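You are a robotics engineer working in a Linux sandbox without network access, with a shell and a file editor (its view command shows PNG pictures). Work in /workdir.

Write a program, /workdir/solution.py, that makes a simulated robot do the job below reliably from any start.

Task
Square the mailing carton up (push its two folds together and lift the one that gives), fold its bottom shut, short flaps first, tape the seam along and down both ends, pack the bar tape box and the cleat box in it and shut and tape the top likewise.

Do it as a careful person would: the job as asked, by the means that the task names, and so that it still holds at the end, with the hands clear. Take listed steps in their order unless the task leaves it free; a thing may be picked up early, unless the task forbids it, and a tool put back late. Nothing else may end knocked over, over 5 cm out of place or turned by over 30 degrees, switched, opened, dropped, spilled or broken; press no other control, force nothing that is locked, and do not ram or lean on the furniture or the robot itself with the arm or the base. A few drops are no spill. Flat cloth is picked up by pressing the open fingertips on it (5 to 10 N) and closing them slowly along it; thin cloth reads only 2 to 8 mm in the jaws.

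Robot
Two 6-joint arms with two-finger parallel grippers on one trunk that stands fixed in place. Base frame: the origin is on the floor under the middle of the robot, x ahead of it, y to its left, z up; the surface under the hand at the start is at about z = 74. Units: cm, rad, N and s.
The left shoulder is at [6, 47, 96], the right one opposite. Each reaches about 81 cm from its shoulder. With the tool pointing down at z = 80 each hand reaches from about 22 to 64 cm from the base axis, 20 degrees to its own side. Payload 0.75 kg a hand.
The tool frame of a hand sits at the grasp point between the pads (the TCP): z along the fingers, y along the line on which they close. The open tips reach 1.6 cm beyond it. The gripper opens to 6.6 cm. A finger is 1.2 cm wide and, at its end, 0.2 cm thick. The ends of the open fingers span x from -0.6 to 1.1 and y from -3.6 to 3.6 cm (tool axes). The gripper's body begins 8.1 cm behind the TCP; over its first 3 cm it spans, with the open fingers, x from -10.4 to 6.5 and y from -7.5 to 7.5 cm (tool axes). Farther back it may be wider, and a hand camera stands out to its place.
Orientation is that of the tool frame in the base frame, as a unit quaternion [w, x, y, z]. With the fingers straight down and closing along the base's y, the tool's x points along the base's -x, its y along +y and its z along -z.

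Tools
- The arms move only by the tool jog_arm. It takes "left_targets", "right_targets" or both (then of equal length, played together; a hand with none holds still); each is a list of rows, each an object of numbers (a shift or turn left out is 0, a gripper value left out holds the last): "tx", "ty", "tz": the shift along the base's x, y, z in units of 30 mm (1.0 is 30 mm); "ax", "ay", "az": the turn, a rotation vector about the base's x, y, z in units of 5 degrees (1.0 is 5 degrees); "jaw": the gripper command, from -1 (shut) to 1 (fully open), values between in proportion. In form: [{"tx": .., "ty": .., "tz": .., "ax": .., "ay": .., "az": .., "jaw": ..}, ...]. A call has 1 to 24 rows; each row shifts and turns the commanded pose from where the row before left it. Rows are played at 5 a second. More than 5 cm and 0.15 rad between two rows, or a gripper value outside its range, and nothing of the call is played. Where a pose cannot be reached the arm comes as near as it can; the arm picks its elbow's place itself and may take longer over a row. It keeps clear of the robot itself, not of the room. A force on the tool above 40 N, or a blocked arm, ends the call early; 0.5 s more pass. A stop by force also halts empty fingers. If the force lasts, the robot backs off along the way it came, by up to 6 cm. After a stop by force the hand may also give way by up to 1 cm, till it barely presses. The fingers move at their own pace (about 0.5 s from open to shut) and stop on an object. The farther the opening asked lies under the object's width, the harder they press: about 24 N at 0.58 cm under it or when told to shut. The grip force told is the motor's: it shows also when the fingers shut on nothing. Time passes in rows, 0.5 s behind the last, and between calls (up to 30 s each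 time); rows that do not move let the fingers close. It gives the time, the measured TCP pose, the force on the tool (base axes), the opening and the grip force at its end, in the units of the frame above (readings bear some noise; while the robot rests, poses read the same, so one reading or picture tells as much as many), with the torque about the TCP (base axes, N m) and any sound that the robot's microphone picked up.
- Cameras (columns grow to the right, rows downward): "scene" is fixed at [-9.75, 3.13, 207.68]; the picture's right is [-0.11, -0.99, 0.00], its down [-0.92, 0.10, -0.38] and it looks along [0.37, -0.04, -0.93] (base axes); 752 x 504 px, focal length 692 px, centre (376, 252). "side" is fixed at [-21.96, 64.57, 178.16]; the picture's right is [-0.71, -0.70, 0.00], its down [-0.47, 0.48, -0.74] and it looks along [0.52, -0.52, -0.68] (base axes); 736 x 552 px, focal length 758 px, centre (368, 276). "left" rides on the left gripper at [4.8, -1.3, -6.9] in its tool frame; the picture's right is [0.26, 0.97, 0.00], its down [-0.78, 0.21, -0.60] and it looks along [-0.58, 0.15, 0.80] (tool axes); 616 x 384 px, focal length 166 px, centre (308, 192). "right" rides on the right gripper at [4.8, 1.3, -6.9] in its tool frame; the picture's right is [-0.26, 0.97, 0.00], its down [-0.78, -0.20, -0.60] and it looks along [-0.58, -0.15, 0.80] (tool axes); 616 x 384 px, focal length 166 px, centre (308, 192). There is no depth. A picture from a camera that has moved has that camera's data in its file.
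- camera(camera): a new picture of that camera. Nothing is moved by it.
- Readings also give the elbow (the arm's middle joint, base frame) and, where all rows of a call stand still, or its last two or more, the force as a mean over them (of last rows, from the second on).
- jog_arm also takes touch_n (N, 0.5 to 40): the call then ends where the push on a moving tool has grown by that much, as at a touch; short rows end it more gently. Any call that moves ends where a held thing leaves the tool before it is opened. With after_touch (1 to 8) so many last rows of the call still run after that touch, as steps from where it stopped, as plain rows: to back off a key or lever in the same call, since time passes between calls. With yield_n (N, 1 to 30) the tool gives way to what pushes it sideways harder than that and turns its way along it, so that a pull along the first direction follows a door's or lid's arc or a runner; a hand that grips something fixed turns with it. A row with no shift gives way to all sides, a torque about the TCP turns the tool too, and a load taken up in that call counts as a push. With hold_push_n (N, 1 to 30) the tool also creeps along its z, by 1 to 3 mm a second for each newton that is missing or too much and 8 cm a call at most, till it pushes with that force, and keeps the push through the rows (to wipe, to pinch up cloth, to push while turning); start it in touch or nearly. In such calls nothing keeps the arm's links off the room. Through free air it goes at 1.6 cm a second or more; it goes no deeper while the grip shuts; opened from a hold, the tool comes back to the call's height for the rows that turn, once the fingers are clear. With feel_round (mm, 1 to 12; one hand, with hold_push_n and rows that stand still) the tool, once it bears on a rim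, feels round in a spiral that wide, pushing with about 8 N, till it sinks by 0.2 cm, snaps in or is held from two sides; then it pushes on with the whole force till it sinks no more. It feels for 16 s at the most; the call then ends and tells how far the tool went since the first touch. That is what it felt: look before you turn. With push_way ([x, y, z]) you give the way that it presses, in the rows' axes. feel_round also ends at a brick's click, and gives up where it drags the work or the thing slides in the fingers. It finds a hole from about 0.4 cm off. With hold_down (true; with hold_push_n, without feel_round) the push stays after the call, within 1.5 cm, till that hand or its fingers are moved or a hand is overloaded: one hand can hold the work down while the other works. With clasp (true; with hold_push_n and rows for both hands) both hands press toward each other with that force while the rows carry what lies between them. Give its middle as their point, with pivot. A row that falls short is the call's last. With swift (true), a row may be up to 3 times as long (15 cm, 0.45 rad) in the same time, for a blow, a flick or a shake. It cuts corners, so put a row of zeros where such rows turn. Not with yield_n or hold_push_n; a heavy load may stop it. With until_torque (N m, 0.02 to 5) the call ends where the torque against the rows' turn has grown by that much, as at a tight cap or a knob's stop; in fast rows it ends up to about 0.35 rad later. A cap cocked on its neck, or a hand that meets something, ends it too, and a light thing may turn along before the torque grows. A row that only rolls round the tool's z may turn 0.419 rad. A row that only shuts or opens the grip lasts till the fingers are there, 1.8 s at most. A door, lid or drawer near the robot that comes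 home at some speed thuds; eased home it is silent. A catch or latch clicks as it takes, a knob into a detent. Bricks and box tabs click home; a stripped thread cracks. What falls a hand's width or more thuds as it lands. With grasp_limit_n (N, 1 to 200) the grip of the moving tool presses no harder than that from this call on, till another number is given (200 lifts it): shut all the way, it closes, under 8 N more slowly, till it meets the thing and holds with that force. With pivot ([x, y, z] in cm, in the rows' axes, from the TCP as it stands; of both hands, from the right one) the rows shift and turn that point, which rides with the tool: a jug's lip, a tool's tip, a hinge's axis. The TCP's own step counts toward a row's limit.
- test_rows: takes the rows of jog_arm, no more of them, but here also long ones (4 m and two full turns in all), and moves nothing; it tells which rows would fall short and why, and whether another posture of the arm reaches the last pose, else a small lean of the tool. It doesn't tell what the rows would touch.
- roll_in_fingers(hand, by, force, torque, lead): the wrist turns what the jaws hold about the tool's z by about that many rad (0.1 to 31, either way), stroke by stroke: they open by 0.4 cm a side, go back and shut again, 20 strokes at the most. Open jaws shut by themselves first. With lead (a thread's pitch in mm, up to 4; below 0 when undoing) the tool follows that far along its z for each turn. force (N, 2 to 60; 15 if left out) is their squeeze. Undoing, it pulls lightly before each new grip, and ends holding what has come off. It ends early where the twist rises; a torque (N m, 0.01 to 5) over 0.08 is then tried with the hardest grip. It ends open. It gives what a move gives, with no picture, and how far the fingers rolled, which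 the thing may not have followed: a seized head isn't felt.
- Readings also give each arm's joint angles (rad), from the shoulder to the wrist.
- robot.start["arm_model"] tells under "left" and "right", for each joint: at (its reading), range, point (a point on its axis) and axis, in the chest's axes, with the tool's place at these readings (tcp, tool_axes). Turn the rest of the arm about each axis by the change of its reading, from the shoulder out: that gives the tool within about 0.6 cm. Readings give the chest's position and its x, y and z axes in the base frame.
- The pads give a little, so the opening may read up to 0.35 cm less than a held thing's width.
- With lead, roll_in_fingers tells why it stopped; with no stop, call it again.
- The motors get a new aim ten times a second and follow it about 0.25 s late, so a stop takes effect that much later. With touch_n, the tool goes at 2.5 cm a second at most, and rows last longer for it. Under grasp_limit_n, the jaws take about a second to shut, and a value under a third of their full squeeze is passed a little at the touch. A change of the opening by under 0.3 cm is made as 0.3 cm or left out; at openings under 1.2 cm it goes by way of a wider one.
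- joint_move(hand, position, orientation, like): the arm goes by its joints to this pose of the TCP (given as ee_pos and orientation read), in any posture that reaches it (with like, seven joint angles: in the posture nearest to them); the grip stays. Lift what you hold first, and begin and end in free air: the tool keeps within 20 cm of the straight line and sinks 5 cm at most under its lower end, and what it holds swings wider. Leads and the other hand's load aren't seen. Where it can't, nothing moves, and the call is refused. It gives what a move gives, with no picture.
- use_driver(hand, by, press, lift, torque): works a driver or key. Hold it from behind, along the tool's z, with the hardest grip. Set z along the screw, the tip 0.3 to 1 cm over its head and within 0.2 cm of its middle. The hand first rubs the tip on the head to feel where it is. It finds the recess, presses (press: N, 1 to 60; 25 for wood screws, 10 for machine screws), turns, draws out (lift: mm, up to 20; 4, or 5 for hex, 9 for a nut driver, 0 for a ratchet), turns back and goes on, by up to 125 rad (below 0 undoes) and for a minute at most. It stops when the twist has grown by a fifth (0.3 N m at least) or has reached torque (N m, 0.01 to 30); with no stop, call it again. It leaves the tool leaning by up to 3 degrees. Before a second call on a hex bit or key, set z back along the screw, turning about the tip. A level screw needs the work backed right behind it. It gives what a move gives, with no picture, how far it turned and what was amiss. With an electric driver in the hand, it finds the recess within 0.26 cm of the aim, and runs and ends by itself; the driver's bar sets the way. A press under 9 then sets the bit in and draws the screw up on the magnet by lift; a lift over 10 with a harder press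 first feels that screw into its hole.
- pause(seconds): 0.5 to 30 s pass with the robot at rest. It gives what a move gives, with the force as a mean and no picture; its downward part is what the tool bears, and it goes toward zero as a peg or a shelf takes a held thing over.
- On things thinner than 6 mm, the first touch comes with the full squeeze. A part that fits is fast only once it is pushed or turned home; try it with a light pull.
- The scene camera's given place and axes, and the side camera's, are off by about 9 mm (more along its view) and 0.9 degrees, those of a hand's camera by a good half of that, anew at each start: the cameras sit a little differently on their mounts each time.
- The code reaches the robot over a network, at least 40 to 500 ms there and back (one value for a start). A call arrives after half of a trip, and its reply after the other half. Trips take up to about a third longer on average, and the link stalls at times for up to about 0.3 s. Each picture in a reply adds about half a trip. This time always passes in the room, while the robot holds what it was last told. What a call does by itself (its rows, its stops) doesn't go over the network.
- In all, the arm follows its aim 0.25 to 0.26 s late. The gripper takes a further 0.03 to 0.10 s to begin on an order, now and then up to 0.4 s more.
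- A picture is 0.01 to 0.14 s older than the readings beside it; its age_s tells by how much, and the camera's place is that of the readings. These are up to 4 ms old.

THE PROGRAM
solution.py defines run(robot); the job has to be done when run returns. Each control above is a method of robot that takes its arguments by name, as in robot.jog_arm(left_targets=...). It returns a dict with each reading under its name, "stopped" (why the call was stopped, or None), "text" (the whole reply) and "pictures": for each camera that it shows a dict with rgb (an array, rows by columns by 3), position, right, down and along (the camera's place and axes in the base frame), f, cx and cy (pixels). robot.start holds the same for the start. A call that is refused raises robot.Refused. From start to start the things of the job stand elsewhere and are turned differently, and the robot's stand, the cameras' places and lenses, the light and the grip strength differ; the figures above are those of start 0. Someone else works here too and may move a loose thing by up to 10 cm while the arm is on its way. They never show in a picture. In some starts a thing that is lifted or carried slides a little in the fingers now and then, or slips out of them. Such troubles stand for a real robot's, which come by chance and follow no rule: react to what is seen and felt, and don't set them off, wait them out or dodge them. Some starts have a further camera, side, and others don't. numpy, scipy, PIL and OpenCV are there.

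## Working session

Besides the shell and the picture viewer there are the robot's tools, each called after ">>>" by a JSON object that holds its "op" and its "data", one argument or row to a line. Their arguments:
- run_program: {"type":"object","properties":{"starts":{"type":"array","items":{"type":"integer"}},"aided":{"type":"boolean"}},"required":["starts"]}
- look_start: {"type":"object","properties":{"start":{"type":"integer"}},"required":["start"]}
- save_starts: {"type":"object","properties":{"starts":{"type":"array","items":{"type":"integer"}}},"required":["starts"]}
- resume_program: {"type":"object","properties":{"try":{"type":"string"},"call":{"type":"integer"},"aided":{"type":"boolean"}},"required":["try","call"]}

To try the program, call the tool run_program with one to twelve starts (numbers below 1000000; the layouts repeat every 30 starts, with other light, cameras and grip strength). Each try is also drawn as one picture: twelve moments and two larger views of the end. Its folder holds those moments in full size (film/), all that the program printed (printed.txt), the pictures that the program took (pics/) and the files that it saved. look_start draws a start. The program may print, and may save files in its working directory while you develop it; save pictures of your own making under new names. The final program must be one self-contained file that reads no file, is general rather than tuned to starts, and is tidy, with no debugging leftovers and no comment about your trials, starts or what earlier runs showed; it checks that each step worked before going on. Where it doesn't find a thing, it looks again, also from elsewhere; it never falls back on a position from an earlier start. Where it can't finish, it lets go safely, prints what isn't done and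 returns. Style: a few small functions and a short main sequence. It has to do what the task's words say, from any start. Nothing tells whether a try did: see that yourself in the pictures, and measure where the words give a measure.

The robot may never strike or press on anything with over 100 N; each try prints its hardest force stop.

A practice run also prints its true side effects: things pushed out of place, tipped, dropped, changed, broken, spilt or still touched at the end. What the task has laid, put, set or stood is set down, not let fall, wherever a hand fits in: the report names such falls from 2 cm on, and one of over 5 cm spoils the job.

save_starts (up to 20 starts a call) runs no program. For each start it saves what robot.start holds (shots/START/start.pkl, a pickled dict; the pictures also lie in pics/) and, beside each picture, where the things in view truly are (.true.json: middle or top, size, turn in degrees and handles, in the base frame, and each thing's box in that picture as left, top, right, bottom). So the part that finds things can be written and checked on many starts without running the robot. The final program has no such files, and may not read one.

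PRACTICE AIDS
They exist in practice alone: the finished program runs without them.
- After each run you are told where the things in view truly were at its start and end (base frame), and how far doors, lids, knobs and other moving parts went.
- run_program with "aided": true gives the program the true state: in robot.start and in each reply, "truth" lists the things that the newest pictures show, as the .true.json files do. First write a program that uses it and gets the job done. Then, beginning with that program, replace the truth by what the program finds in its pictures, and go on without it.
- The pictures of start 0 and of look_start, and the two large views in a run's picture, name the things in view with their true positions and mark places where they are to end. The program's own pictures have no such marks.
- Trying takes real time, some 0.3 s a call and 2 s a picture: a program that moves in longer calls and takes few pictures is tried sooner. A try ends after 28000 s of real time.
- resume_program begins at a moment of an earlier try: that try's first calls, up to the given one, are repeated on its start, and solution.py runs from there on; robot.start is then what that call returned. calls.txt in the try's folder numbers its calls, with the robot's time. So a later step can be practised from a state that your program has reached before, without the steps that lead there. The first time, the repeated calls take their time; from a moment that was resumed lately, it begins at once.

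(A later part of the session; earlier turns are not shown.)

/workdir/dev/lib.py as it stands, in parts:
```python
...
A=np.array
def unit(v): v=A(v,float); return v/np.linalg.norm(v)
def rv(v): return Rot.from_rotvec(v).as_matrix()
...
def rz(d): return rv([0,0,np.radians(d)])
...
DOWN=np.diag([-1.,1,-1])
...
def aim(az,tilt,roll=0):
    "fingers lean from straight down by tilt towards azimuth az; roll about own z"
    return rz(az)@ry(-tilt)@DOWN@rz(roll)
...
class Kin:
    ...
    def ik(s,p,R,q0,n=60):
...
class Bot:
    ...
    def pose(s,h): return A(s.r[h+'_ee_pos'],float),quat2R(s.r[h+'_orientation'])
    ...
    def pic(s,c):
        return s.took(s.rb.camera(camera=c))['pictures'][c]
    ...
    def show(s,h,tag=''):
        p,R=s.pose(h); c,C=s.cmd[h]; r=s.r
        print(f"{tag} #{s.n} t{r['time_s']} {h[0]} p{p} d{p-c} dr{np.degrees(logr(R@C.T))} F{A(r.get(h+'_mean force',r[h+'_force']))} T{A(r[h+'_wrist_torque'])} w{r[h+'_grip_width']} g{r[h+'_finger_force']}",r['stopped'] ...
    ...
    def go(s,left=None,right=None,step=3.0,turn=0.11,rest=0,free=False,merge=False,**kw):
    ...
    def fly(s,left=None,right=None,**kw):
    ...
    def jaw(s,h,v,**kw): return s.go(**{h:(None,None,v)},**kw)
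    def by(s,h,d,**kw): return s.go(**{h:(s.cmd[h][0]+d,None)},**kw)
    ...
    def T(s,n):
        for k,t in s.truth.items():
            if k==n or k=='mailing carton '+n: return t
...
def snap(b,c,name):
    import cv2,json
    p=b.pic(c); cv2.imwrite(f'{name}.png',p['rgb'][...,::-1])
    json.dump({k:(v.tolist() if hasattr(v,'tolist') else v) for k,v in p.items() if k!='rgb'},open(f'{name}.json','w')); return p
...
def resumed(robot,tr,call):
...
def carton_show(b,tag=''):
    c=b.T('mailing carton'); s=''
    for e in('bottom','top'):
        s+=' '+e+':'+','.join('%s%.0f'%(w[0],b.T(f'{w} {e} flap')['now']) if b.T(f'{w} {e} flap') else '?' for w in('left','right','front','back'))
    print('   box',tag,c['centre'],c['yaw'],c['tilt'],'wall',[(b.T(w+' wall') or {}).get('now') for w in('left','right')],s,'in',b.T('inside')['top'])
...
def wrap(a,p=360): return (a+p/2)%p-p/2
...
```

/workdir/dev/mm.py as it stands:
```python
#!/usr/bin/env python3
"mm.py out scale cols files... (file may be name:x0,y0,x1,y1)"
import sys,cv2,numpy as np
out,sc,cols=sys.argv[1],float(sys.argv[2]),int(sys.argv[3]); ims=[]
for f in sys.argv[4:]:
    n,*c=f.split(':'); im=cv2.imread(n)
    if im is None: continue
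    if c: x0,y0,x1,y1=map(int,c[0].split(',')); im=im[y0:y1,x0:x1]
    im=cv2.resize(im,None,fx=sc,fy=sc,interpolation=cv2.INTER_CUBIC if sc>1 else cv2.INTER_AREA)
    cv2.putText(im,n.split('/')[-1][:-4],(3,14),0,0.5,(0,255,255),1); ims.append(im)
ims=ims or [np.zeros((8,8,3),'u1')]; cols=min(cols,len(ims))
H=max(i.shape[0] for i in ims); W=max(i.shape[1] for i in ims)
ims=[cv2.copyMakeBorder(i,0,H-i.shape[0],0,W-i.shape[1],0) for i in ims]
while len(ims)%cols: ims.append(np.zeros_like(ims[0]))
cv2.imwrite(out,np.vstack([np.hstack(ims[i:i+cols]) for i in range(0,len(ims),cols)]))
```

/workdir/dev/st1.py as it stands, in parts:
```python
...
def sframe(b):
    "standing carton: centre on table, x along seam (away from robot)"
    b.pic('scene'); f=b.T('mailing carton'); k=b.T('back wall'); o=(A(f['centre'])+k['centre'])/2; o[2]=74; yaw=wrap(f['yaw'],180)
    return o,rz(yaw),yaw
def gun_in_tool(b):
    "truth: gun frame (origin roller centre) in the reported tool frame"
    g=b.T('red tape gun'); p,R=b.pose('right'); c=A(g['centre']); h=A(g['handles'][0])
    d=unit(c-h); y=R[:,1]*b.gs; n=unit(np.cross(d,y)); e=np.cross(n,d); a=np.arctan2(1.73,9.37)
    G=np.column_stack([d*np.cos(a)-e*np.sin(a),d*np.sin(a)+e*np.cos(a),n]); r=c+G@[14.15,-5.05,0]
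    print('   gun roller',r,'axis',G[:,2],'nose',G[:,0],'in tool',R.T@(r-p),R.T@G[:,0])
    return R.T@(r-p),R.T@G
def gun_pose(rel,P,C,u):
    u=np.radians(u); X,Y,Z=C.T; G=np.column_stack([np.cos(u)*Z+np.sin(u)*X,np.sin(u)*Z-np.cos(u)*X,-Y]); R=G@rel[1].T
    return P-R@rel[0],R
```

View /workdir/m.png

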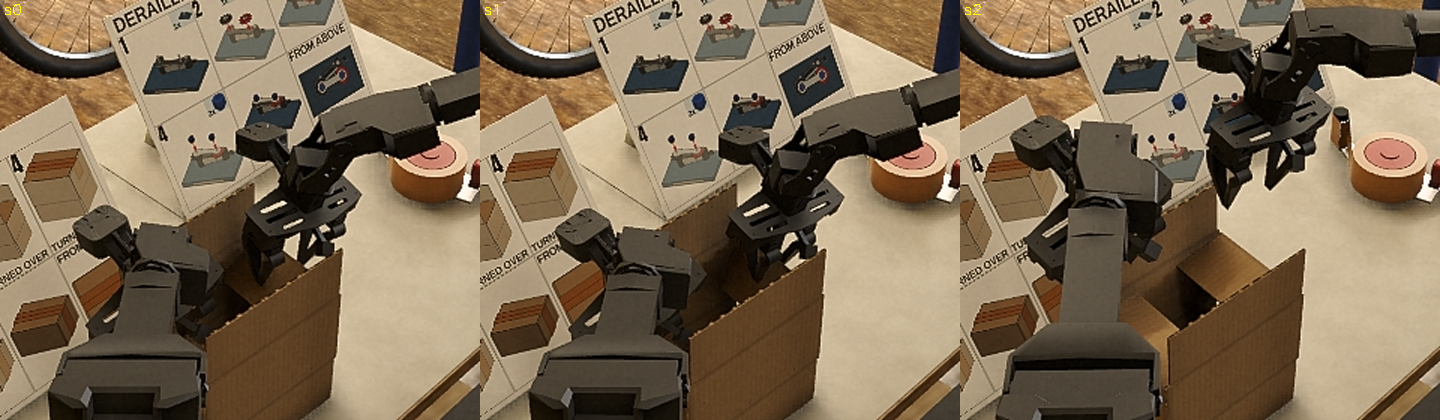

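```bash
cd /workdir
cat > solution.py <<'E'
import sys; sys.path.insert(0,'/workdir/dev')
from st1 import *
@main
def run(robot,B):
    b=resumed(robot,'040',193); B.append(b)
    o,C,yaw=sframe(b); yaw=wrap(yaw-90,180)+90; C=rz(yaw)
    b.fly(left=([36,22,104],aim(-55,55,180)))
    p=o+C@[-4,7.1,22.7]; R=aim(yaw,10,180)
    b.fly(right=[(b.cmd['right'][0]+[0,0,2],None,0),(p+[0,0,5],R,0)]); b.go(right=(p,R),step=1.5); b.jaw('right',-1,rest=3)
    o2=A([40,-20,74]); path=[]
    for u in np.linspace(0,1,7):
        Z=rz((180-yaw)*u); path.append((o+(o2-o)*u+Z@(p-o)+[0,0,1.5],Z@R))
    b.go(right=path,step=2); b.by('right',[0,0,-1.5],step=0.7); b.jaw('right',0,rest=2); b.by('right',[0,0,5])
    o,C,yaw=sframe(b); carton_show(b); print(o,yaw,'call',b.n)
    if abs(yaw)>30: o,C,yaw=o2,rz(0),0
    RL=aim(yaw-58,62,180); RR=aim(yaw+90,50,180); near=-3.3*np.sign(RL[:,1]@C[:,0])
    def L(X,Y,z): return (o+C@[X,Y,17.4+z]-RL@[0,near,1.6],RL,1)
    def Rr(X,Y,z): return (o+C@[X,-Y,17.4+z]-RR@[0,0,1.6],RR,-1)
    arc=[(7-5*np.sin(a)+0.3*np.cos(a),5*np.cos(a)+0.3*np.sin(a)) for a in np.radians([0,20,40,60])]
    b.fly(left=[L(-4,11,12),L(-4,10,5)],right=[Rr(-4,11,12),Rr(-4,10,5)]); b.pic('scene'); carton_show(b)
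    for y,z in arc[1:]+[(3,1)]:
        b.go(left=L(-4,y,z),right=Rr(-4,y,z),step=1); b.show('left'); b.show('right'); b.pic('scene'); carton_show(b)
    snap(b,'side','s0'); print('call',b.n)
    b.go(right=Rr(-2,3.5,-0.7),step=1); b.go(left=[L(-5,1,1.2),L(-6.5,-1.7,1.0),L(-6.5,-1.7,-1)],step=1); b.show('left'); b.pic('scene'); carton_show(b)
    b.go(right=[Rr(-2,5,3),Rr(-2,12,12)]); snap(b,'side','s1'); snap(b,'left','s2'); b.pic('scene'); carton_show(b); print('call',b.n)
E
python3 dev/dry.py
```

```text
[40.6  2.2 74. ] 87.0 call 203
call 215
call 220
dry done
```

>>> {"op": "resume_program", "data": {
  "try": "040_start0",
  "call": 193,
  "aided": true
}}

```text
start 0: the program ran to its end; ended at 453 s after 14 calls; force stops 0; side effects: mail carton back bottom is still touched; mail carton front bottom is still touched; picture: runs/041_start0/film.png
truly, at the start (base frame, cm): mailing carton middle [41.3, -16.9, 74.2], turned -82.0 degrees; bar tape box middle [52.0, 17.0, 76.5], turned -90.0 degrees; mailing carton inside top [36.9, -17.6, 81.3], turned -82.0 degrees; cleat box middle [36.8, 11.1, 75.5], turned -38.0 degrees; mailing carton back wall middle [43.4, -30.7, 75.1], turned to 178.0 degrees (shut 90.0, open 0.0); mailing carton back top flap middle [52.0, -29.5, 75.1], turned to 0.0 degrees (shut 90.0, open 0.0); mailing carton back bottom flap middle [34.9, -32.0, 75.1], turned to 0.0 degrees (shut 90.0, open 0.0); red tape gun middle [47.2, -49.8, 76.9], turned 15.0 degrees; mailing carton front top flap middle [49.9, -15.6, 74.2], turned to 0.0 degrees (shut 90.0, open 0.0); mailing carton left wall middle [40.9, -13.9, 74.8], turned to 2.0 degrees (shut 90.0, open 0.0); mailing carton left top flap middle [49.1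, -12.7, 74.8], turned to 0.0 degrees (shut 90.0, open 0.0); mailing carton front bottom flap middle [32.8, -18.2, 74.2], turned to 0.0 degrees (shut 90.0, open 0.0); mailing carton left bottom flap middle [32.8, -15.1, 74.8], turned to 0.0 degrees (shut 90.0, open 0.0); derailleur leaflet middle [78.9, -38.0, 87.3], turned -90.0 degrees
truly, at the end (base frame, cm): mailing carton middle [38.9, -26.4, 86.1], turned -2.0 degrees; bar tape box middle [47.1, 36.2, 76.5], turned 1.0 degrees; mailing carton inside top [39.1, -19.3, 90.6], turned -2.0 degrees; cleat box middle [33.3, 36.2, 75.5], turned -1.0 degrees; mailing carton back bottom flap middle [40.0, -13.0, 94.7], turned to 14.6 degrees (shut 90.0, open 0.0); mailing carton front bottom flap middle [38.9, -25.4, 94.6], turned to 16.9 degrees (shut 90.0, open 0.0); mailing carton left bottom flap middle [32.8, -19.2, 90.9], turned to 89.2 degrees (shut 90.0, open 0.0); mailing carton back wall middle [40.0, -12.1, 86.1], turned to 92.8 degrees (shut 90.0, open 0.0); mailing carton right bottom flap middle [46.1, -19.4, 90.9], turned to 88.4 degrees (shut 90.0, open 0.0); mailing carton left wall middle [29.3, -18.9, 86.1], turned to 87.2 degrees (shut 90.0, open 0.0); mailing carton right wall middle [49.6, -19.6, 86.1], turned to 87.2 degrees (shut 90.0, open 0.0); mailing carton back top flap middle [40.0, -12.2, 77.5], turned to 0.7 degrees (shut 90.0, open 0.0); mailing carton front top flap middle [38.9, -26.4, 77.5], turned to 1.1 degrees (shut 90.0, open 0.0); mailing carton left top flap middle [29.3, -18.9, 77.9], turned to 0.0 degrees (shut 90.0, open 0.0); mailing carton right top flap middle [49.6, -19.7, 77.9], turned to -0.0 degrees (shut 90.0, open 0.0); red tape gun middle [47.2, -49.8, 76.9],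 turned 15.0 degrees
truly, parts that move: mailing carton back wall turns from 90 (shut) to 0 (open) degrees: 178 at the start, 92.6 to 178 on the way, 92.8 at the end; mailing carton back top flap turns from 90 (shut) to 0 (open) degrees: 0 at the start, -0.1 to 0.8 on the way, 0.7 at the end; mailing carton back bottom flap turns from 90 (shut) to 0 (open) degrees: 0 at the start, -1.2 to 14.8 on the way, 14.6 at the end; mailing carton front top flap turns from 90 (shut) to 0 (open) degrees: 0 at the start, 0 to 1.7 on the way, 1.1 at the end; mailing carton left wall turns from 90 (shut) to 0 (open) degrees: 2 at the start, 2 to 87.4 on the way, 87.2 at the end; mailing carton left top flap turns from 90 (shut) to 0 (open) degrees: 0 at the start, 0 to 0 on the way, 0 at the end; mailing carton front bottom flap turns from 90 (shut) to 0 (open) degrees: 0 at the start, -2 to 16.9 on the way, 16.9 at the end; mailing carton left bottom flap turns from 90 (shut) to 0 (open) degrees: 0 at the start, 0 to 148.4 on the way, 89.2 at the end
```

```bash
cd /workdir; d=$(dev/last); cat $d/log.txt; python3 dev/mm.py m.png 1 2 $d/film/*11*.png $d/film.png:0,0,2,2; ls $d/film $d/pics
```

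```text
   box  [38.8, -26.2, 86.1] -3.0 90 wall [87.2, 87.2]  bottom:l89,r88,f-1,b-1 top:l0,r-0,f1,b1 in [39.1, -19.1, 90.6]
[ 39.45 -19.05  74.  ] -3.0 call 203
   box  [38.8, -26.2, 86.1] -3.0 90 wall [87.2, 87.2]  bottom:l89,r88,f-1,b-1 top:l0,r-0,f1,b1 in [39.1, -19.1, 90.6]
 #206 t452.5 l p[39.09 -9.63 96.86] d[ 1.14  0.81 -0.09] dr[-0.45  0.91  0.99] F[-6.5 11.4  2.7] T[-0.12 -0.02 -0.07] w6.55 g0.1  
 #206 t452.5 r p[ 35.43 -26.34  97.12] d[ 0.33 -0.71 -0.11] dr[-0.47 -0.28 -0.98] F[-5.9 -7.   1.4] T[-0.05 -0.02  0.14] w0.0 g16.7  
   box  [38.9, -26.4, 86.1] -2.0 90 wall [87.2, 87.2]  bottom:l89,r88,f17,b15 top:l0,r-0,f1,b1 in [39.1, -19.3, 90.6]
UNREACH left [ 37.91 -11.22  96.56] [1.07 0.57 1.41 0.   0.07 3.05] 1.750374163746685
STOPPED 
/workdir/runs/041_start0/film:
00_392s.png
01_415s.png
02_415s.png
03_420s.png
04_420s.png
05_443s.png
06_443s.png
07_444s.png
08_450s.png
09_453s.png
10_453s.png
11_453s.png

/workdir/runs/041_start0/pics:
241_scene.json
241_scene.png
242_scene.json
242_scene.png
252_scene.json
252_scene.png
254_scene.json
254_scene.png
256_scene.json
256_scene.png
```

```bash
cd /workdir; cat > solution.py <<'E'
import sys; sys.path.insert(0,'/workdir/dev')
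from st1 import *
@main
def run(robot,B):
    b=resumed(robot,'041',203); B.append(b)
    o,C,yaw=sframe(b)
    RL=aim(-64,52,0); RR=aim(yaw+80,40,0); near=-3.3*np.sign(RL[:,1]@C[:,0])
    def L(X,Y,z): return (o+C@[X,Y,17.4+z]-RL@[0,near,1.6],RL,1)
    def Rr(X,Y,z): return (o+C@[X,-Y,17.4+z]-RR@[0,0,1.6],RR,-1)
    arc=[(7-5.3*np.sin(a)-0.3*np.cos(a),5.3*np.cos(a)-0.3*np.sin(a)) for a in np.radians([0,20,40,60])]
    b.fly(left=[L(-4,15,12),L(-4,10,5.3)],right=[Rr(-4,11,12),Rr(-4,10,5.3)]); b.pic('scene'); carton_show(b)
    for y,z in arc[1:]+[(2.5,0.3)]:
        b.go(left=L(-4,y,z),right=Rr(-4,y,z),step=1); b.show('left'); b.show('right'); b.pic('scene'); carton_show(b)
    snap(b,'side','s0'); print('call',b.n)
    b.go(right=Rr(-2,3.5,-1),step=1); b.go(left=[L(-5,1,0.5),L(-6.5,-1.7,0.3),L(-6.5,-1.7,-1.8)],step=1); b.show('left'); b.pic('scene'); carton_show(b)
    b.go(right=[Rr(-2,5,3),Rr(-2,12,12)]); snap(b,'side','s1'); snap(b,'left','s2'); b.pic('scene'); carton_show(b); print('call',b.n)
E
python3 dev/dry.py 0 -v
```

```text
l [ 38.15   4.11 103.93] [0.86 0.12 1.77 0.52 0.39 0.15]
r [ 36.62 -30.19 104.43] [ 0.18 -0.17  1.93  0.62  1.27 -1.02]
l [38.5  -6.72 97.08] [ 0.99  0.47  1.47  0.4   0.29 -0.47]
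r [ 34.24 -29.86  97.84] [ 0.15 -0.22  2.28  0.87  0.98 -1.66]
l [ 38.07 -11.33  97.19] [ 1.05  0.6   1.23  0.13  0.41 -0.16]
r [ 35.29 -24.71  97.83] [ 0.36 -0.16  2.19  0.79  0.84 -1.46]
l [ 37.97 -12.86  96.17] [ 1.07  0.66  1.16  0.09  0.41 -0.12]
r [ 35.36 -23.09  96.86] [ 0.41 -0.12  2.19  0.82  0.78 -1.45]
l [ 37.92 -13.98  94.73] [ 1.08  0.71  1.12  0.07  0.4  -0.09]
r [ 35.04 -22.16  94.94] [ 0.44 -0.08  2.21  0.85  0.73 -1.48]
l [ 38.08 -13.34  92.07] [ 1.07  0.73  1.18  0.1   0.34 -0.11]
r [ 35.22 -22.68  92.86] [ 0.43 -0.04  2.25  0.92  0.68 -1.58]
call 215
r [ 37.5  -23.61  91.96] [ 0.37  0.03  2.21  0.96  0.7  -1.67]
l [ 35.07 -17.52  89.94] [ 1.16  0.85  1.02 -0.08  0.38  0.1 ]
r [ 36.89 -32.23 105.57] [ 0.08 -0.26  2.02  0.71  1.2  -1.47]
call 220
dry done
```

>>> {"op": "resume_program", "data": {
  "try": "041_start0",
  "call": 203,
  "aided": true
}}

```text
start 0: the program ran to its end; ended at 472 s after 20 calls; force stops 0; side effects: mail carton back bottom is still touched; mail carton front bottom is still touched; picture: runs/042_start0/film.png
truly, at the start (base frame, cm): mailing carton middle [41.3, -16.9, 74.2], turned -82.0 degrees; bar tape box middle [52.0, 17.0, 76.5], turned -90.0 degrees; mailing carton inside top [36.9, -17.6, 81.3], turned -82.0 degrees; cleat box middle [36.8, 11.1, 75.5], turned -38.0 degrees; mailing carton back wall middle [43.4, -30.7, 75.1], turned to 178.0 degrees (shut 90.0, open 0.0); mailing carton back top flap middle [52.0, -29.5, 75.1], turned to 0.0 degrees (shut 90.0, open 0.0); mailing carton back bottom flap middle [34.9, -32.0, 75.1], turned to 0.0 degrees (shut 90.0, open 0.0); red tape gun middle [47.2, -49.8, 76.9], turned 15.0 degrees; mailing carton front top flap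 middle [49.9, -15.6, 74.2], turned to 0.0 degrees (shut 90.0, open 0.0); mailing carton left wall middle [40.9, -13.9, 74.8], turned to 2.0 degrees (shut 90.0, open 0.0); mailing carton left top flap middle [49.1, -12.7, 74.8], turned to 0.0 degrees (shut 90.0, open 0.0); mailing carton front bottom flap middle [32.8, -18.2, 74.2], turned to 0.0 degrees (shut 90.0, open 0.0); mailing carton left bottom flap middle [32.8, -15.1, 74.8], turned to 0.0 degrees (shut 90.0, open 0.0); derailleur leaflet middle [78.9, -38.0, 87.3], turned -90.0 degrees
truly, at the end (base frame, cm): mailing carton middle [40.2, -27.4, 86.1], turned -4.0 degrees; bar tape box middle [47.1, 36.2, 76.5], turned 1.0 degrees; mailing carton inside top [40.7, -20.2, 90.6], turned -4.0 degrees; cleat box middle [33.3, 36.2, 75.5], turned -1.0 degrees; mailing carton left bottom flap middle [33.8, -19.6, 90.8], turned to 90.2 degrees (shut 90.0, open 0.0); mailing carton back bottom flap middle [40.3, -16.6, 91.2], turned to 89.7 degrees (shut 90.0, open 0.0); mailing carton front bottom flap middle [40.5, -23.8, 91.2], turned to 90.3 degrees (shut 90.0, open 0.0); mailing carton left wall middle [30.2, -19.6, 86.1], turned to 92.5 degrees (shut 90.0, open 0.0); mailing carton back wall middle [40.5, -13.0, 86.1], turned to 87.5 degrees (shut 90.0, open 0.0); mailing carton right bottom flap middle [47.0, -20.8, 90.8], turned to 90.0 degrees (shut 90.0, open 0.0); mailing carton left top flap middle [30.2, -19.6, 77.9], turned to 0.0 degrees (shut 90.0, open 0.0); mailing carton back top flap middle [40.5, -13.0, 77.5], turned to -0.5 degrees (shut 90.0, open 0.0); mailing carton front top flap middle [40.3, -27.3, 77.5], turned to 1.9 degrees (shut 90.0, open 0.0); red tape gun middle [47.2, -49.8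, 76.9], turned 15.0 degrees
truly, parts that move: mailing carton back wall turns from 90 (shut) to 0 (open) degrees: 178 at the start, 87.5 to 178 on the way, 87.5 at the end; mailing carton back top flap turns from 90 (shut) to 0 (open) degrees: 0 at the start, -3.7 to 0.8 on the way, -0.5 at the end; mailing carton back bottom flap turns from 90 (shut) to 0 (open) degrees: 0 at the start, -1.2 to 89.7 on the way, 89.7 at the end; mailing carton front top flap turns from 90 (shut) to 0 (open) degrees: 0 at the start, 0 to 3.2 on the way, 1.9 at the end; mailing carton left wall turns from 90 (shut) to 0 (open) degrees: 2 at the start, 2 to 92.5 on the way, 92.5 at the end; mailing carton left top flap turns from 90 (shut) to 0 (open) degrees: 0 at the start, 0 to 0 on the way, 0 at the end; mailing carton front bottom flap turns from 90 (shut) to 0 (open) degrees: 0 at the start, -2 to 90.4 on the way, 90.3 at the end; mailing carton left bottom flap turns from 90 (shut) to 0 (open) degrees: 0 at the start, 0 to 97.8 on the way, 90.2 at the end
```

```bash
cd /workdir; d=$(dev/last); cat $d/log.txt; python3 dev/mm.py m.png 1.3 3 $d/s0.png:250,100,620,400 $d/s1.png:250,100,620,400 $d/s2.png:120,40,490,340
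```

```text
   box  [38.8, -26.2, 86.1] -3.0 90 wall [87.2, 87.2]  bottom:l89,r88,f-1,b-1 top:l0,r-0,f1,b1 in [39.1, -19.1, 90.6]
 #208 t456.4 l p[ 39.99 -10.21  97.07] d[ 1.86  1.15 -0.19] dr[ 0.31 -0.43  1.94] F[-4.1 16.4  1.8] T[-0.09 -0.04 -0.19] w6.53 g0.2  
 #208 t456.4 r p[ 35.44 -25.37  97.34] d[ 0.47 -0.63 -0.16] dr[-0.2  -0.11 -0.88] F[-6.7 -8.5  0.7] T[0.02 0.01 0.07] w0.0 g16.0  
   box  [38.8, -26.7, 86.1] -3.0 90 wall [87.2, 87.2]  bottom:l89,r88,f24,b15 top:l0,r-0,f2,b0 in [39.2, -19.5, 90.6]
 #210 t458.1 l p[ 40.06 -11.91  96.59] d[2.02 0.99 0.34] dr[-0.13 -0.76  1.85] F[-5.4 15.5  2. ] T[-0.15  0.   -0.15] w6.53 g0.0  
 #210 t458.1 r p[ 35.6  -24.03  96.26] d[ 0.55 -0.83 -0.23] dr[-0.55 -0.25 -0.86] F[-5.7 -8.5  1.1] T[-0.12 -0.03  0.16] w0.0 g16.9  
   box  [38.8, -27.1, 86.1] -4.0 90 wall [87.2, 87.2]  bottom:l89,r88,f44,b31 top:l0,r-0,f3,b-0 in [39.3, -19.9, 90.6]
 #212 t460.0 l p[ 40.02 -13.07  95.76] d[2.03 0.93 0.98] dr[-0.57 -0.97  1.82] F[-4.2 14.9  5.1] T[ 0.17  0.24 -0.19] w6.53 g0.1  
 #212 t460.0 r p[ 35.69 -22.88  95.2 ] d[ 0.58 -0.78  0.18] dr[-0.06 -0.5  -1.27] F[ 2.4 -6.   7.9] T[-0.15  0.1   0.08] w0.0 g16.2  
   box  [38.8, -27.2, 86.1] -4.0 90 wall [87.2, 87.2]  bottom:l89,r89,f61,b52 top:l0,r-0,f3,b-1 in [39.3, -20.0, 90.6]
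 #214 t462.1 l p[ 39.94 -13.32  94.93] d[1.94 0.44 2.24] dr[-2.85 -1.05  2.36] F[ 5.1 -4.  10.8] T[-0.06  0.25  0.06] w6.55 g0.0  
 #214 t462.1 r p[ 35.67 -22.4   93.68] d[ 0.58 -0.06  0.75] dr[ 0.72 -0.45 -0.96] F[2.  1.3 7.8] T[0.04 0.09 0.03] w0.0 g16.7  
   box  [38.8, -27.2, 86.1] -4.0 90 wall [87.2, 87.2]  bottom:l89,r89,f79,b64 top:l0,r-0,f3,b-1 in [39.3, -20.1, 90.6]
call 216
 #218 t467.4 l p[ 35.68 -18.4   93.34] d[ 0.4  -0.57  2.75] dr[-3.07 -1.57  0.06] F[-0.1  0.2 12.8] T[ 0.06  0.02 -0.03] w6.61 g0.1  
   box  [40.2, -27.8, 86.1] -4.0 90 wall [92.5, 92.5]  bottom:l90,r90,f90,b90 top:l0,r-0,f3,b-4 in [40.7, -20.6, 90.6]
   box  [40.2, -27.4, 86.1] -4.0 90 wall [92.5, 92.5]  bottom:l90,r90,f90,b90 top:l0,r-0,f3,b-0 in [40.7, -20.2, 90.6]
call 223
```

View /workdir/m.png

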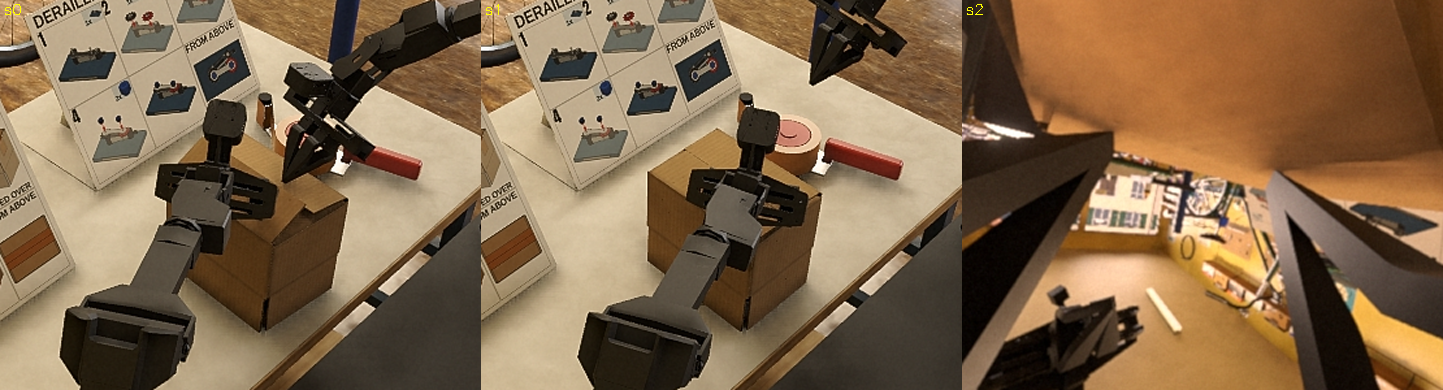

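```bash
cd /workdir
cat > /tmp/k.py <<'E'
import sys; sys.path.insert(0,'/workdir/dev')
from st1 import *
o=A([40.6,-20.2,74]); C=rz(-4); K=KIN['right']
for flip in(0,1):
    G=np.column_stack([[0,0,1],[0,1,0],[-1,0,0]]) if not flip else np.column_stack([[0,0,1],[0,-1,0],[1,0,0]])
    rel=(G@[23,-3.3,0],G); q=A([.5,.3,1,0,1.5,-2 if not flip else 1]);
    for X,z,u in((11.6,13,165),(11.6,16,160),(11.6,18.8,150),(0,18.8,140),(-11.6,18.8,135),(-11.6,13,135),(-11.6,13,155)):
        p,R=gun_pose(rel,o+C@[X,0,z],C,u)
        for q0 in(q,A([.5,.3,1,0,1.5,2]),A([.5,.3,1,0,1.5,-2])):
            q1,e=K.ik(p,R,q0,200)
            if e<.1: break
        q=q1; print(flip,X,z,u,p,q,'%.1f'%e,'wrist %.1f'%np.linalg.norm(p-20*R[:,2]-[6,-47,96]))
for yaw in(1,15,26):
  for f in(0,180):
    print(yaw,f,K.best(A([40,-53,76.3]),rz(yaw+f)@DOWN,A([0,.3,1,0,1.5,0])))
print(K.rng)
E
python3 /tmp/k.py
```

```text
0 11.6 13 165 [ 49.41 -20.82 110.07] [ 0.61  0.42  0.86 -0.16  1.65  2.22] 0.0 wrist 57.3
0 11.6 16 160 [ 47.42 -20.68 112.74] [ 0.66  0.32  0.95 -0.23  1.61  2.26] 0.0 wrist 56.4
0 11.6 18.8 150 [ 43.55 -20.41 114.37] [ 0.78  0.12  1.23 -0.39  1.44  2.4 ] 0.0 wrist 52.7
0 0 18.8 140 [ 28.37 -19.35 112.54] [ 1.25 -0.19  1.72 -0.68  1.44  2.92] 0.0 wrist 43.8
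0 -11.6 18.8 135 [ 15.13 -18.42 111.4 ] [ 1.74 -0.2   1.8  -0.77  1.71 -2.95] 0.0 wrist 42.1
0 -11.6 13 135 [ 15.13 -18.42 105.6 ] [ 1.74 -0.17  1.97 -0.76  1.57 -2.81] 0.0 wrist 38.2
0 -11.6 13 155 [ 22.32 -18.92 109.24] [ 1.3  -0.2   1.75 -0.43  1.51  2.95] 0.0 wrist 43.2
1 11.6 13 165 [ 49.41 -20.82 110.07] [ 0.61  0.42  0.86 -0.16  1.65 -0.93] 0.0 wrist 57.3
1 11.6 16 160 [ 47.42 -20.68 112.74] [ 0.66  0.32  0.95 -0.23  1.61 -0.88] 0.0 wrist 56.4
1 11.6 18.8 150 [ 43.55 -20.41 114.37] [ 0.78  0.12  1.23 -0.39  1.44 -0.74] 0.0 wrist 52.7
1 0 18.8 140 [ 28.37 -19.35 112.54] [ 1.25 -0.19  1.72 -0.68  1.44 -0.22] 0.0 wrist 43.8
1 -11.6 18.8 135 [ 15.13 -18.42 111.4 ] [ 1.74 -0.2   1.8  -0.77  1.71  0.19] 0.0 wrist 42.1
1 -11.6 13 135 [ 15.13 -18.42 105.6 ] [ 1.74 -0.17  1.97 -0.76  1.57  0.33] 0.0 wrist 38.2
1 -11.6 13 155 [ 22.32 -18.92 109.24] [ 1.3  -0.2   1.75 -0.43  1.51 -0.19] 0.0 wrist 43.2
1 0 [-0.17  0.42  2.13 -0.    0.6  -0.19]
1 180 [-0.17  0.42  2.13 -0.    0.6   2.95]
15 0 [-0.17  0.42  2.12  0.    0.6  -0.44]
15 180 [-0.17  0.42  2.13 -0.    0.6   2.7 ]
26 0 [-0.17  0.42  2.12 -0.    0.6  -0.63]
26 180 [-0.17  0.42  2.13  0.    0.6   2.51]
[[-3.05  3.05]
 [-1.82  1.22]
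 [ 0.03  3.11]
 [-3.05  3.05]
 [-1.83  2.2 ]
 [-3.05  3.05]]
```

```bash
cd /workdir; cat > solution.py <<'E'
import sys; sys.path.insert(0,'/workdir/dev')
from st1 import *
@main
def run(robot,B):
    b=resumed(robot,'042',223); B.append(b)
    g=b.T('red tape gun'); G=rz(g['yaw']); c=A(g['centre']); h=c+G@[-7.3,-1.73,0]; h[2]=76.3; R=G@rz(180)@DOWN; b.gs=-1
    b.fly(right=[([38,-42,104],None),(h+[0,0,12],R,1)]); snap(b,'right','r0'); b.go(right=(h,R),step=1.5); b.jaw('right',-1,rest=4); b.show('right')
    b.go(right=[(h+G@[20*(1-np.cos(a))*0.6,0,22*np.sin(a)],R) for a in np.radians([15,30,45,60,75,90])]+[(h+G@[10,0,28],R)],step=2.5); snap(b,'right','r1'); b.pic('scene'); rel=gun_in_tool(b); print('call',b.n)
    for i in range(2):
        be=np.arctan2(rel[1][0,0],rel[1][2,0]); print('beta',np.degrees(be))
        if i: t+=be
        else: t=be
        b.go(right=(None,R@rv([0,t,0])),turn=0.06,rest=2); b.go(right=(None,R),turn=0.06,rest=2); snap(b,'side','s1'); rel=gun_in_tool(b)
    snap(b,'right','r2'); print('call',b.n)
    o,C,yaw=sframe(b)
    b.by('right',[-3,4,12]); b.fly(right=gun_pose(rel,o+C@[8,0,22],C,160),step=2,turn=0.08); snap(b,'side','s2'); snap(b,'right','r3'); rel=gun_in_tool(b); b.show('right'); print('call',b.n)
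E
python3 dev/dry.py 0 -v
```

```text
r [ 39.28 -47.56  96.12] [-0.21 -0.05  2.    0.36  1.2   0.37]
r [ 40.65 -53.5   87.85] [-0.18  0.14  2.03 -0.02  0.95  2.71]
r [ 39.92 -53.48  76.02] [-0.19  0.43  2.11  0.01  0.61  2.69]
r [ 39.92 -53.48  76.02] [-0.19  0.43  2.11  0.01  0.61  2.69]
r [ 50.04 -51.   105.09] [-0.09  0.28  1.23  0.    1.62  2.79]
   gun roller [ 62.18 -51.01  76.91] axis [-0.  0.  1.] nose [0.97 0.26 0.  ] in tool [11.27  3.02 28.37] [ 1.   -0.01  0.02]
call 229
beta 89.05238913774929
r [ 49.98 -51.04 103.86] [-0.35 -0.07  2.36  2.22  0.78  0.66]
r [ 49.98 -51.05 103.87] [-0.35 -0.01  2.39  2.37  0.95  0.51]
r [ 50.23 -50.72 104.25] [-0.1   0.21  1.35  0.04  1.46  2.78]
r [ 50.23 -50.72 104.24] [-0.08  0.3   1.23 -0.    1.62  2.8 ]
   gun roller [ 62.18 -51.01  76.9 ] axis [ 0. -0.  1.] nose [ 0.97  0.26 -0.  ] in tool [11.55  3.36 27.31] [ 1. -0. -0.]
beta 90.16211691964438
UNREACH right [ 50.26 -50.77 104.3 ] [-0.19  0.7   2.07  2.85  2.2   0.2 ] 1.355341902605222
STOPPED 
dry done
```

>>> {"op": "resume_program", "data": {
  "try": "042_start0",
  "call": 223,
  "aided": true
}}

```text
start 0: the program ran to its end; ended at 532 s after 22 calls; force stops 0; side effects: mail carton back bottom is still touched; mail carton front bottom is still touched; mail gun is still touched; picture: runs/043_start0/film.png
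truly, at the start (base frame, cm): mailing carton middle [41.3, -16.9, 74.2], turned -82.0 degrees; bar tape box middle [52.0, 17.0, 76.5], turned -90.0 degrees; mailing carton inside top [36.9, -17.6, 81.3], turned -82.0 degrees; cleat box middle [36.8, 11.1, 75.5], turned -38.0 degrees; mailing carton back wall middle [43.4, -30.7, 75.1], turned to 178.0 degrees (shut 90.0, open 0.0); mailing carton back top flap middle [52.0, -29.5, 75.1], turned to 0.0 degrees (shut 90.0, open 0.0); mailing carton back bottom flap middle [34.9, -32.0, 75.1], turned to 0.0 degrees (shut 90.0, open 0.0); red tape gun middle [47.2, -49.8, 76.9], turned 15.0 degrees; mailing carton front top flap middle [49.9, -15.6, 74.2], turned to 0.0 degrees (shut 90.0, open 0.0); mailing carton left wall middle [40.9, -13.9, 74.8], turned to 2.0 degrees (shut 90.0, open 0.0); mailing carton left top flap middle [49.1, -12.7, 74.8], turned to 0.0 degrees (shut 90.0, open 0.0); mailing carton front bottom flap middle [32.8, -18.2, 74.2], turned to 0.0 degrees (shut 90.0, open 0.0); mailing carton left bottom flap middle [32.8, -15.1, 74.8], turned to 0.0 degrees (shut 90.0, open 0.0); derailleur leaflet middle [78.9, -38.0, 87.3], turned -90.0 degrees
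truly, at the end (base frame, cm): mailing carton middle [40.2, -27.4, 86.1], turned -4.0 degrees; bar tape box middle [47.1, 36.2, 76.5], turned 1.0 degrees; cleat box middle [33.3, 36.2, 75.5], turned -1.0 degrees; mailing carton left bottom flap middle [33.8, -19.6, 90.8], turned to 90.2 degrees (shut 90.0, open 0.0); mailing carton back bottom flap middle [40.3, -16.6, 91.2], turned to 89.7 degrees (shut 90.0, open 0.0); mailing carton front bottom flap middle [40.5, -23.8, 91.2], turned to 90.3 degrees (shut 90.0, open 0.0); mailing carton left wall middle [30.2, -19.6, 86.1], turned to 92.5 degrees (shut 90.0, open 0.0); mailing carton back wall middle [40.5, -13.0, 86.1], turned to 87.5 degrees (shut 90.0, open 0.0); red tape gun middle [48.6, -20.5, 110.0], turned 5.0 degrees; mailing carton right bottom flap middle [47.0, -20.8, 90.8], turned to 90.0 degrees (shut 90.0, open 0.0); mailing carton left top flap middle [30.2, -19.6, 77.9], turned to 0.0 degrees (shut 90.0, open 0.0); mailing carton back top flap middle [40.5, -13.0, 77.5], turned to -0.5 degrees (shut 90.0, open 0.0)
truly, parts that move: mailing carton back wall turns from 90 (shut) to 0 (open) degrees: 178 at the start, 87.5 to 178 on the way, 87.5 at the end; mailing carton back top flap turns from 90 (shut) to 0 (open) degrees: 0 at the start, -3.7 to 0.8 on the way, -0.5 at the end; mailing carton back bottom flap turns from 90 (shut) to 0 (open) degrees: 0 at the start, -1.2 to 89.8 on the way, 89.7 at the end; mailing carton front top flap turns from 90 (shut) to 0 (open) degrees: 0 at the start, 0 to 5.2 on the way, 1.9 at the end; mailing carton left wall turns from 90 (shut) to 0 (open) degrees: 2 at the start, 2 to 92.5 on the way, 92.5 at the end; mailing carton left top flap turns from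 90 (shut) to 0 (open) degrees: 0 at the start, 0 to 0 on the way, 0 at the end; mailing carton front bottom flap turns from 90 (shut) to 0 (open) degrees: 0 at the start, -1.4 to 90.4 on the way, 90.3 at the end; mailing carton left bottom flap turns from 90 (shut) to 0 (open) degrees: 0 at the start, 0 to 90.3 on the way, 90.2 at the end
```

```bash
cd /workdir; d=$(dev/last); cat $d/log.txt; python3 dev/mm.py m.png 0.8 3 $d/r0.png $d/r1.png $d/r2.png $d/r3.png $d/s1.png:100,0,716,384 $d/s2.png:100,0,716,384
```

```text
 #228 t488.3 r p[ 40.51 -53.24  76.28] d[-0.09  0.12 -0.02] dr[ 0.33  0.16 -0.18] F[2.65 0.32 2.75] T[-0.21  0.13 -0.03] w2.17 g24.0  
   gun roller [ 64.38 -49.14  85.43] axis [0.8  0.21 0.57] nose [ 0.53  0.2  -0.82] in tool [14.33  2.28 17.13] [ 0.6  -0.04  0.8 ]
call 231
beta 36.55630108029501
   gun roller [ 64.57 -49.48  85.9 ] axis [0.79 0.2  0.57] nose [ 0.54  0.2  -0.82] in tool [14.3   2.21 17.27] [ 0.59 -0.05  0.8 ]
beta 36.368764298086845
   gun roller [ 64.44 -49.39  86.07] axis [0.79 0.21 0.57] nose [ 0.54  0.2  -0.82] in tool [14.2   2.08 17.28] [ 0.59 -0.06  0.81]
call 238
   gun roller [ 47.62 -19.81  95.02] axis [-0.06 -1.   -0.04] nose [ 0.27  0.02 -0.96] in tool [13.27  3.49 17.31] [0.56 0.02 0.83]
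 #245 t530.4 r p[ 44.77 -19.2  116.92] d[0. 0. 0.] dr[0. 0. 0.] F[-7.9 -3.3 -8.9] T[-0.11  0.29 -0.06] w2.17 g23.8  
call 245
```

View /workdir/m.png

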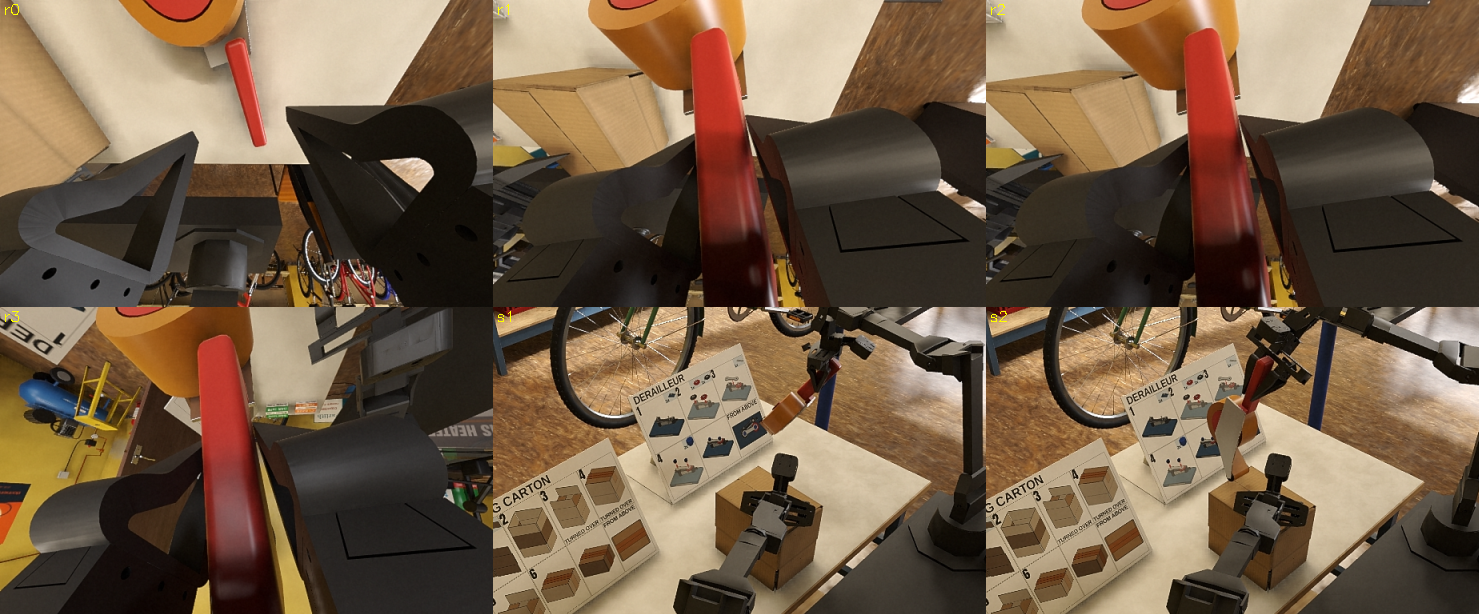

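```bash
cd /workdir
cat >> dev/st1.py <<'E'
def gun_now(b,o,C,tag=''):
    "truth: roller in carton frame, u, lean, twist"
    g=b.T('red tape gun'); p,R=b.pose('right'); c=A(g['centre']); h=A(g['handles'][0])
    d=unit(c-h); y=R[:,1]*b.gs; n=unit(np.cross(d,y)); e=np.cross(n,d); a=np.arctan2(1.73,9.37)
    G=np.column_stack([d*np.cos(a)-e*np.sin(a),d*np.sin(a)+e*np.cos(a),n]); r=c+G@[14.15,-5.05,0]; x=C.T@G[:,0]; t=R.T@G[:,0]
    print(tag,'#%d roller'%b.n,C.T@(r-o),'u %.0f lean %.0f beta %.0f play %.0f'%(180-np.degrees(np.arctan2(x[0],-x[2])),np.degrees(np.arcsin(x[1])),np.degrees(np.arctan2(t[0],t[2])),np.degrees(np.arcsin(t[1]))),'d',p-b.cmd['right'][0],'F',A(b.r.get('right_mean force',b.r['right_force'])),'w',b.r['right_grip_width'],b.r.get('sound',''))
    return R.T@(r-p),R.T@G
E
cat > solution.py <<'E'
import sys; sys.path.insert(0,'/workdir/dev')
from st1 import *
@main
def run(robot,B):
    b=resumed(robot,'043',245); B.append(b); b.gs=-1
    o,C,yaw=sframe(b); rel=gun_now(b,o,C)
    def to(*L,step=1,**kw): b.go(right=[gun_pose(rel,o+C@[X,0,z],C,u) for X,z,u in L],step=step,turn=0.05,rest=2,**kw)
    def see(n): snap(b,'side','s%d'%n); snap(b,'scene','c%d'%n); r=gun_now(b,o,C,n); carton_show(b); return r
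    to((14.5,21,165),(14.5,13,168),step=2); rel=see(0)
    to((14,12.6,168)); rel=see(1)
    to((10,12.6,168)); see(2)
    to((10,15.5,165)); see(3)
    to((10,17.5,160),(9,18,155),(7,18,150)); see(4)
    to((2,18,145)); see(5)
E
python3 dev/dry.py 0 -v | cut -c1-200
```

```text
 #246 roller [ 7.22  0.89 21.02] u 164 lean 2 beta 34 play 1 d [0. 0. 0.] F [-7.9 -3.3 -8.9] w 2.17 
r [ 52.94 -20.34 108.96] [ 0.36  0.31  1.18  0.47  1.2  -1.29]
0 #247 roller [ 7.22  0.91 21.02] u 164 lean 2 beta 32 play -1 d [-0.52 -0.58 -0.04] F [-7.9 -3.3 -8.9] w 2.17 
r [ 60.12 -21.89 100.49] [ 0.29  0.59  1.    0.47  1.17 -1.37]
1 #248 roller [ 7.22  0.91 21.02] u 164 lean 2 beta 29 play -2 d [-0.45 -0.67  0.33] F [-7.9 -3.3 -8.9] w 2.17 
r [ 62.71 -23.58  91.6 ] [ 0.26  0.74  1.01  0.48  1.07 -1.46]
2 #249 roller [ 7.22  0.92 21.02] u 164 lean 2 beta 27 play -4 d [-0.45 -0.71  0.32] F [-7.9 -3.3 -8.9] w 2.17 
r [ 62.02 -23.11  95.87] [ 0.28  0.65  1.04  0.45  1.07 -1.44]
3 #250 roller [ 7.22  0.86 21.02] u 164 lean 2 beta 27 play -0 d [-0.88 -0.26  1.01] F [-7.9 -3.3 -8.9] w 2.17 
r [ 57.16 -22.81 101.42] [ 0.34  0.32  1.47  0.42  0.73 -1.53]
4 #251 roller [ 7.22  0.77 21.02] u 164 lean 2 beta 27 play 15 d [-0.93 -0.3   0.96] F [-7.9 -3.3 -8.9] w 2.17 
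r [ 51.38 -22.45 102.29] [ 0.42  0.11  1.76  0.4   0.55 -1.51]
5 #252 roller [ 7.22  0.77 21.02] u 164 lean 2 beta 27 play 20 d [-0.95 -0.34  0.92] F [-7.9 -3.3 -8.9] w 2.17 
dry done
```

>>> {"op": "resume_program", "data": {
  "try": "043_start0",
  "call": 245,
  "aided": true
}}

```text
start 0: the program ran to its end; ended at 553 s after 19 calls; force stops 0; side effects: mail carton back bottom is still touched; mail carton front bottom is still touched; mail gun is still touched; picture: runs/044_start0/film.png
truly, at the start (base frame, cm): mailing carton middle [41.3, -16.9, 74.2], turned -82.0 degrees; bar tape box middle [52.0, 17.0, 76.5], turned -90.0 degrees; mailing carton inside top [36.9, -17.6, 81.3], turned -82.0 degrees; cleat box middle [36.8, 11.1, 75.5], turned -38.0 degrees; mailing carton back wall middle [43.4, -30.7, 75.1], turned to 178.0 degrees (shut 90.0, open 0.0); mailing carton back top flap middle [52.0, -29.5, 75.1], turned to 0.0 degrees (shut 90.0, open 0.0); mailing carton back bottom flap middle [34.9, -32.0, 75.1], turned to 0.0 degrees (shut 90.0, open 0.0); red tape gun middle [47.2, -49.8, 76.9], turned 15.0 degrees; mailing carton front top flap middle [49.9, -15.6, 74.2], turned to 0.0 degrees (shut 90.0, open 0.0); mailing carton left wall middle [40.9, -13.9, 74.8], turned to 2.0 degrees (shut 90.0, open 0.0); mailing carton left top flap middle [49.1, -12.7, 74.8], turned to 0.0 degrees (shut 90.0, open 0.0); mailing carton front bottom flap middle [32.8, -18.2, 74.2], turned to 0.0 degrees (shut 90.0, open 0.0); mailing carton left bottom flap middle [32.8, -15.1, 74.8], turned to 0.0 degrees (shut 90.0, open 0.0); derailleur leaflet middle [78.9, -38.0, 87.3], turned -90.0 degrees
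truly, at the end (base frame, cm): mailing carton middle [40.0, -27.5, 86.1], turned -4.0 degrees; bar tape box middle [47.1, 36.2, 76.5], turned 1.0 degrees; mailing carton inside top [40.6, -20.3, 90.6], turned -4.0 degrees; cleat box middle [33.3, 36.2, 75.5], turned -1.0 degrees; mailing carton left bottom flap middle [33.7, -19.7, 90.8], turned to 90.2 degrees (shut 90.0, open 0.0); mailing carton back bottom flap middle [40.2, -16.7, 91.2], turned to 90.1 degrees (shut 90.0, open 0.0); mailing carton front bottom flap middle [40.3, -23.9, 91.2], turned to 90.4 degrees (shut 90.0, open 0.0); mailing carton left wall middle [30.1, -19.6, 86.1], turned to 92.4 degrees (shut 90.0, open 0.0); mailing carton back wall middle [40.5, -13.1, 86.1], turned to 87.6 degrees (shut 90.0, open 0.0); red tape gun middle [38.4, -20.3, 107.0], turned -6.0 degrees; mailing carton right bottom flap middle [46.9, -21.0, 90.8], turned to 90.0 degrees (shut 90.0, open 0.0); mailing carton left top flap middle [30.1, -19.6, 77.9], turned to 0.0 degrees (shut 90.0, open 0.0); mailing carton back top flap middle [40.5, -13.1, 77.5], turned to -0.5 degrees (shut 90.0, open 0.0)
truly, parts that move: mailing carton back wall turns from 90 (shut) to 0 (open) degrees: 178 at the start, 87.5 to 178 on the way, 87.6 at the end; mailing carton back top flap turns from 90 (shut) to 0 (open) degrees: 0 at the start, -0.5 to 0 on the way, -0.5 at the end; mailing carton back bottom flap turns from 90 (shut) to 0 (open) degrees: 0 at the start, 0 to 90.1 on the way, 90.1 at the end; mailing carton front top flap turns from 90 (shut) to 0 (open) degrees: 0 at the start, 0 to 1.9 on the way, 1.9 at the end; mailing carton left wall turns from 90 (shut) to 0 (open) degrees: 2 at the start, 2 to 92.5 on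 the way, 92.4 at the end; mailing carton left top flap turns from 90 (shut) to 0 (open) degrees: 0 at the start, 0 to 0 on the way, 0 at the end; mailing carton front bottom flap turns from 90 (shut) to 0 (open) degrees: 0 at the start, 0 to 90.4 on the way, 90.4 at the end; mailing carton left bottom flap turns from 90 (shut) to 0 (open) degrees: 0 at the start, 0 to 90.2 on the way, 90.2 at the end
```

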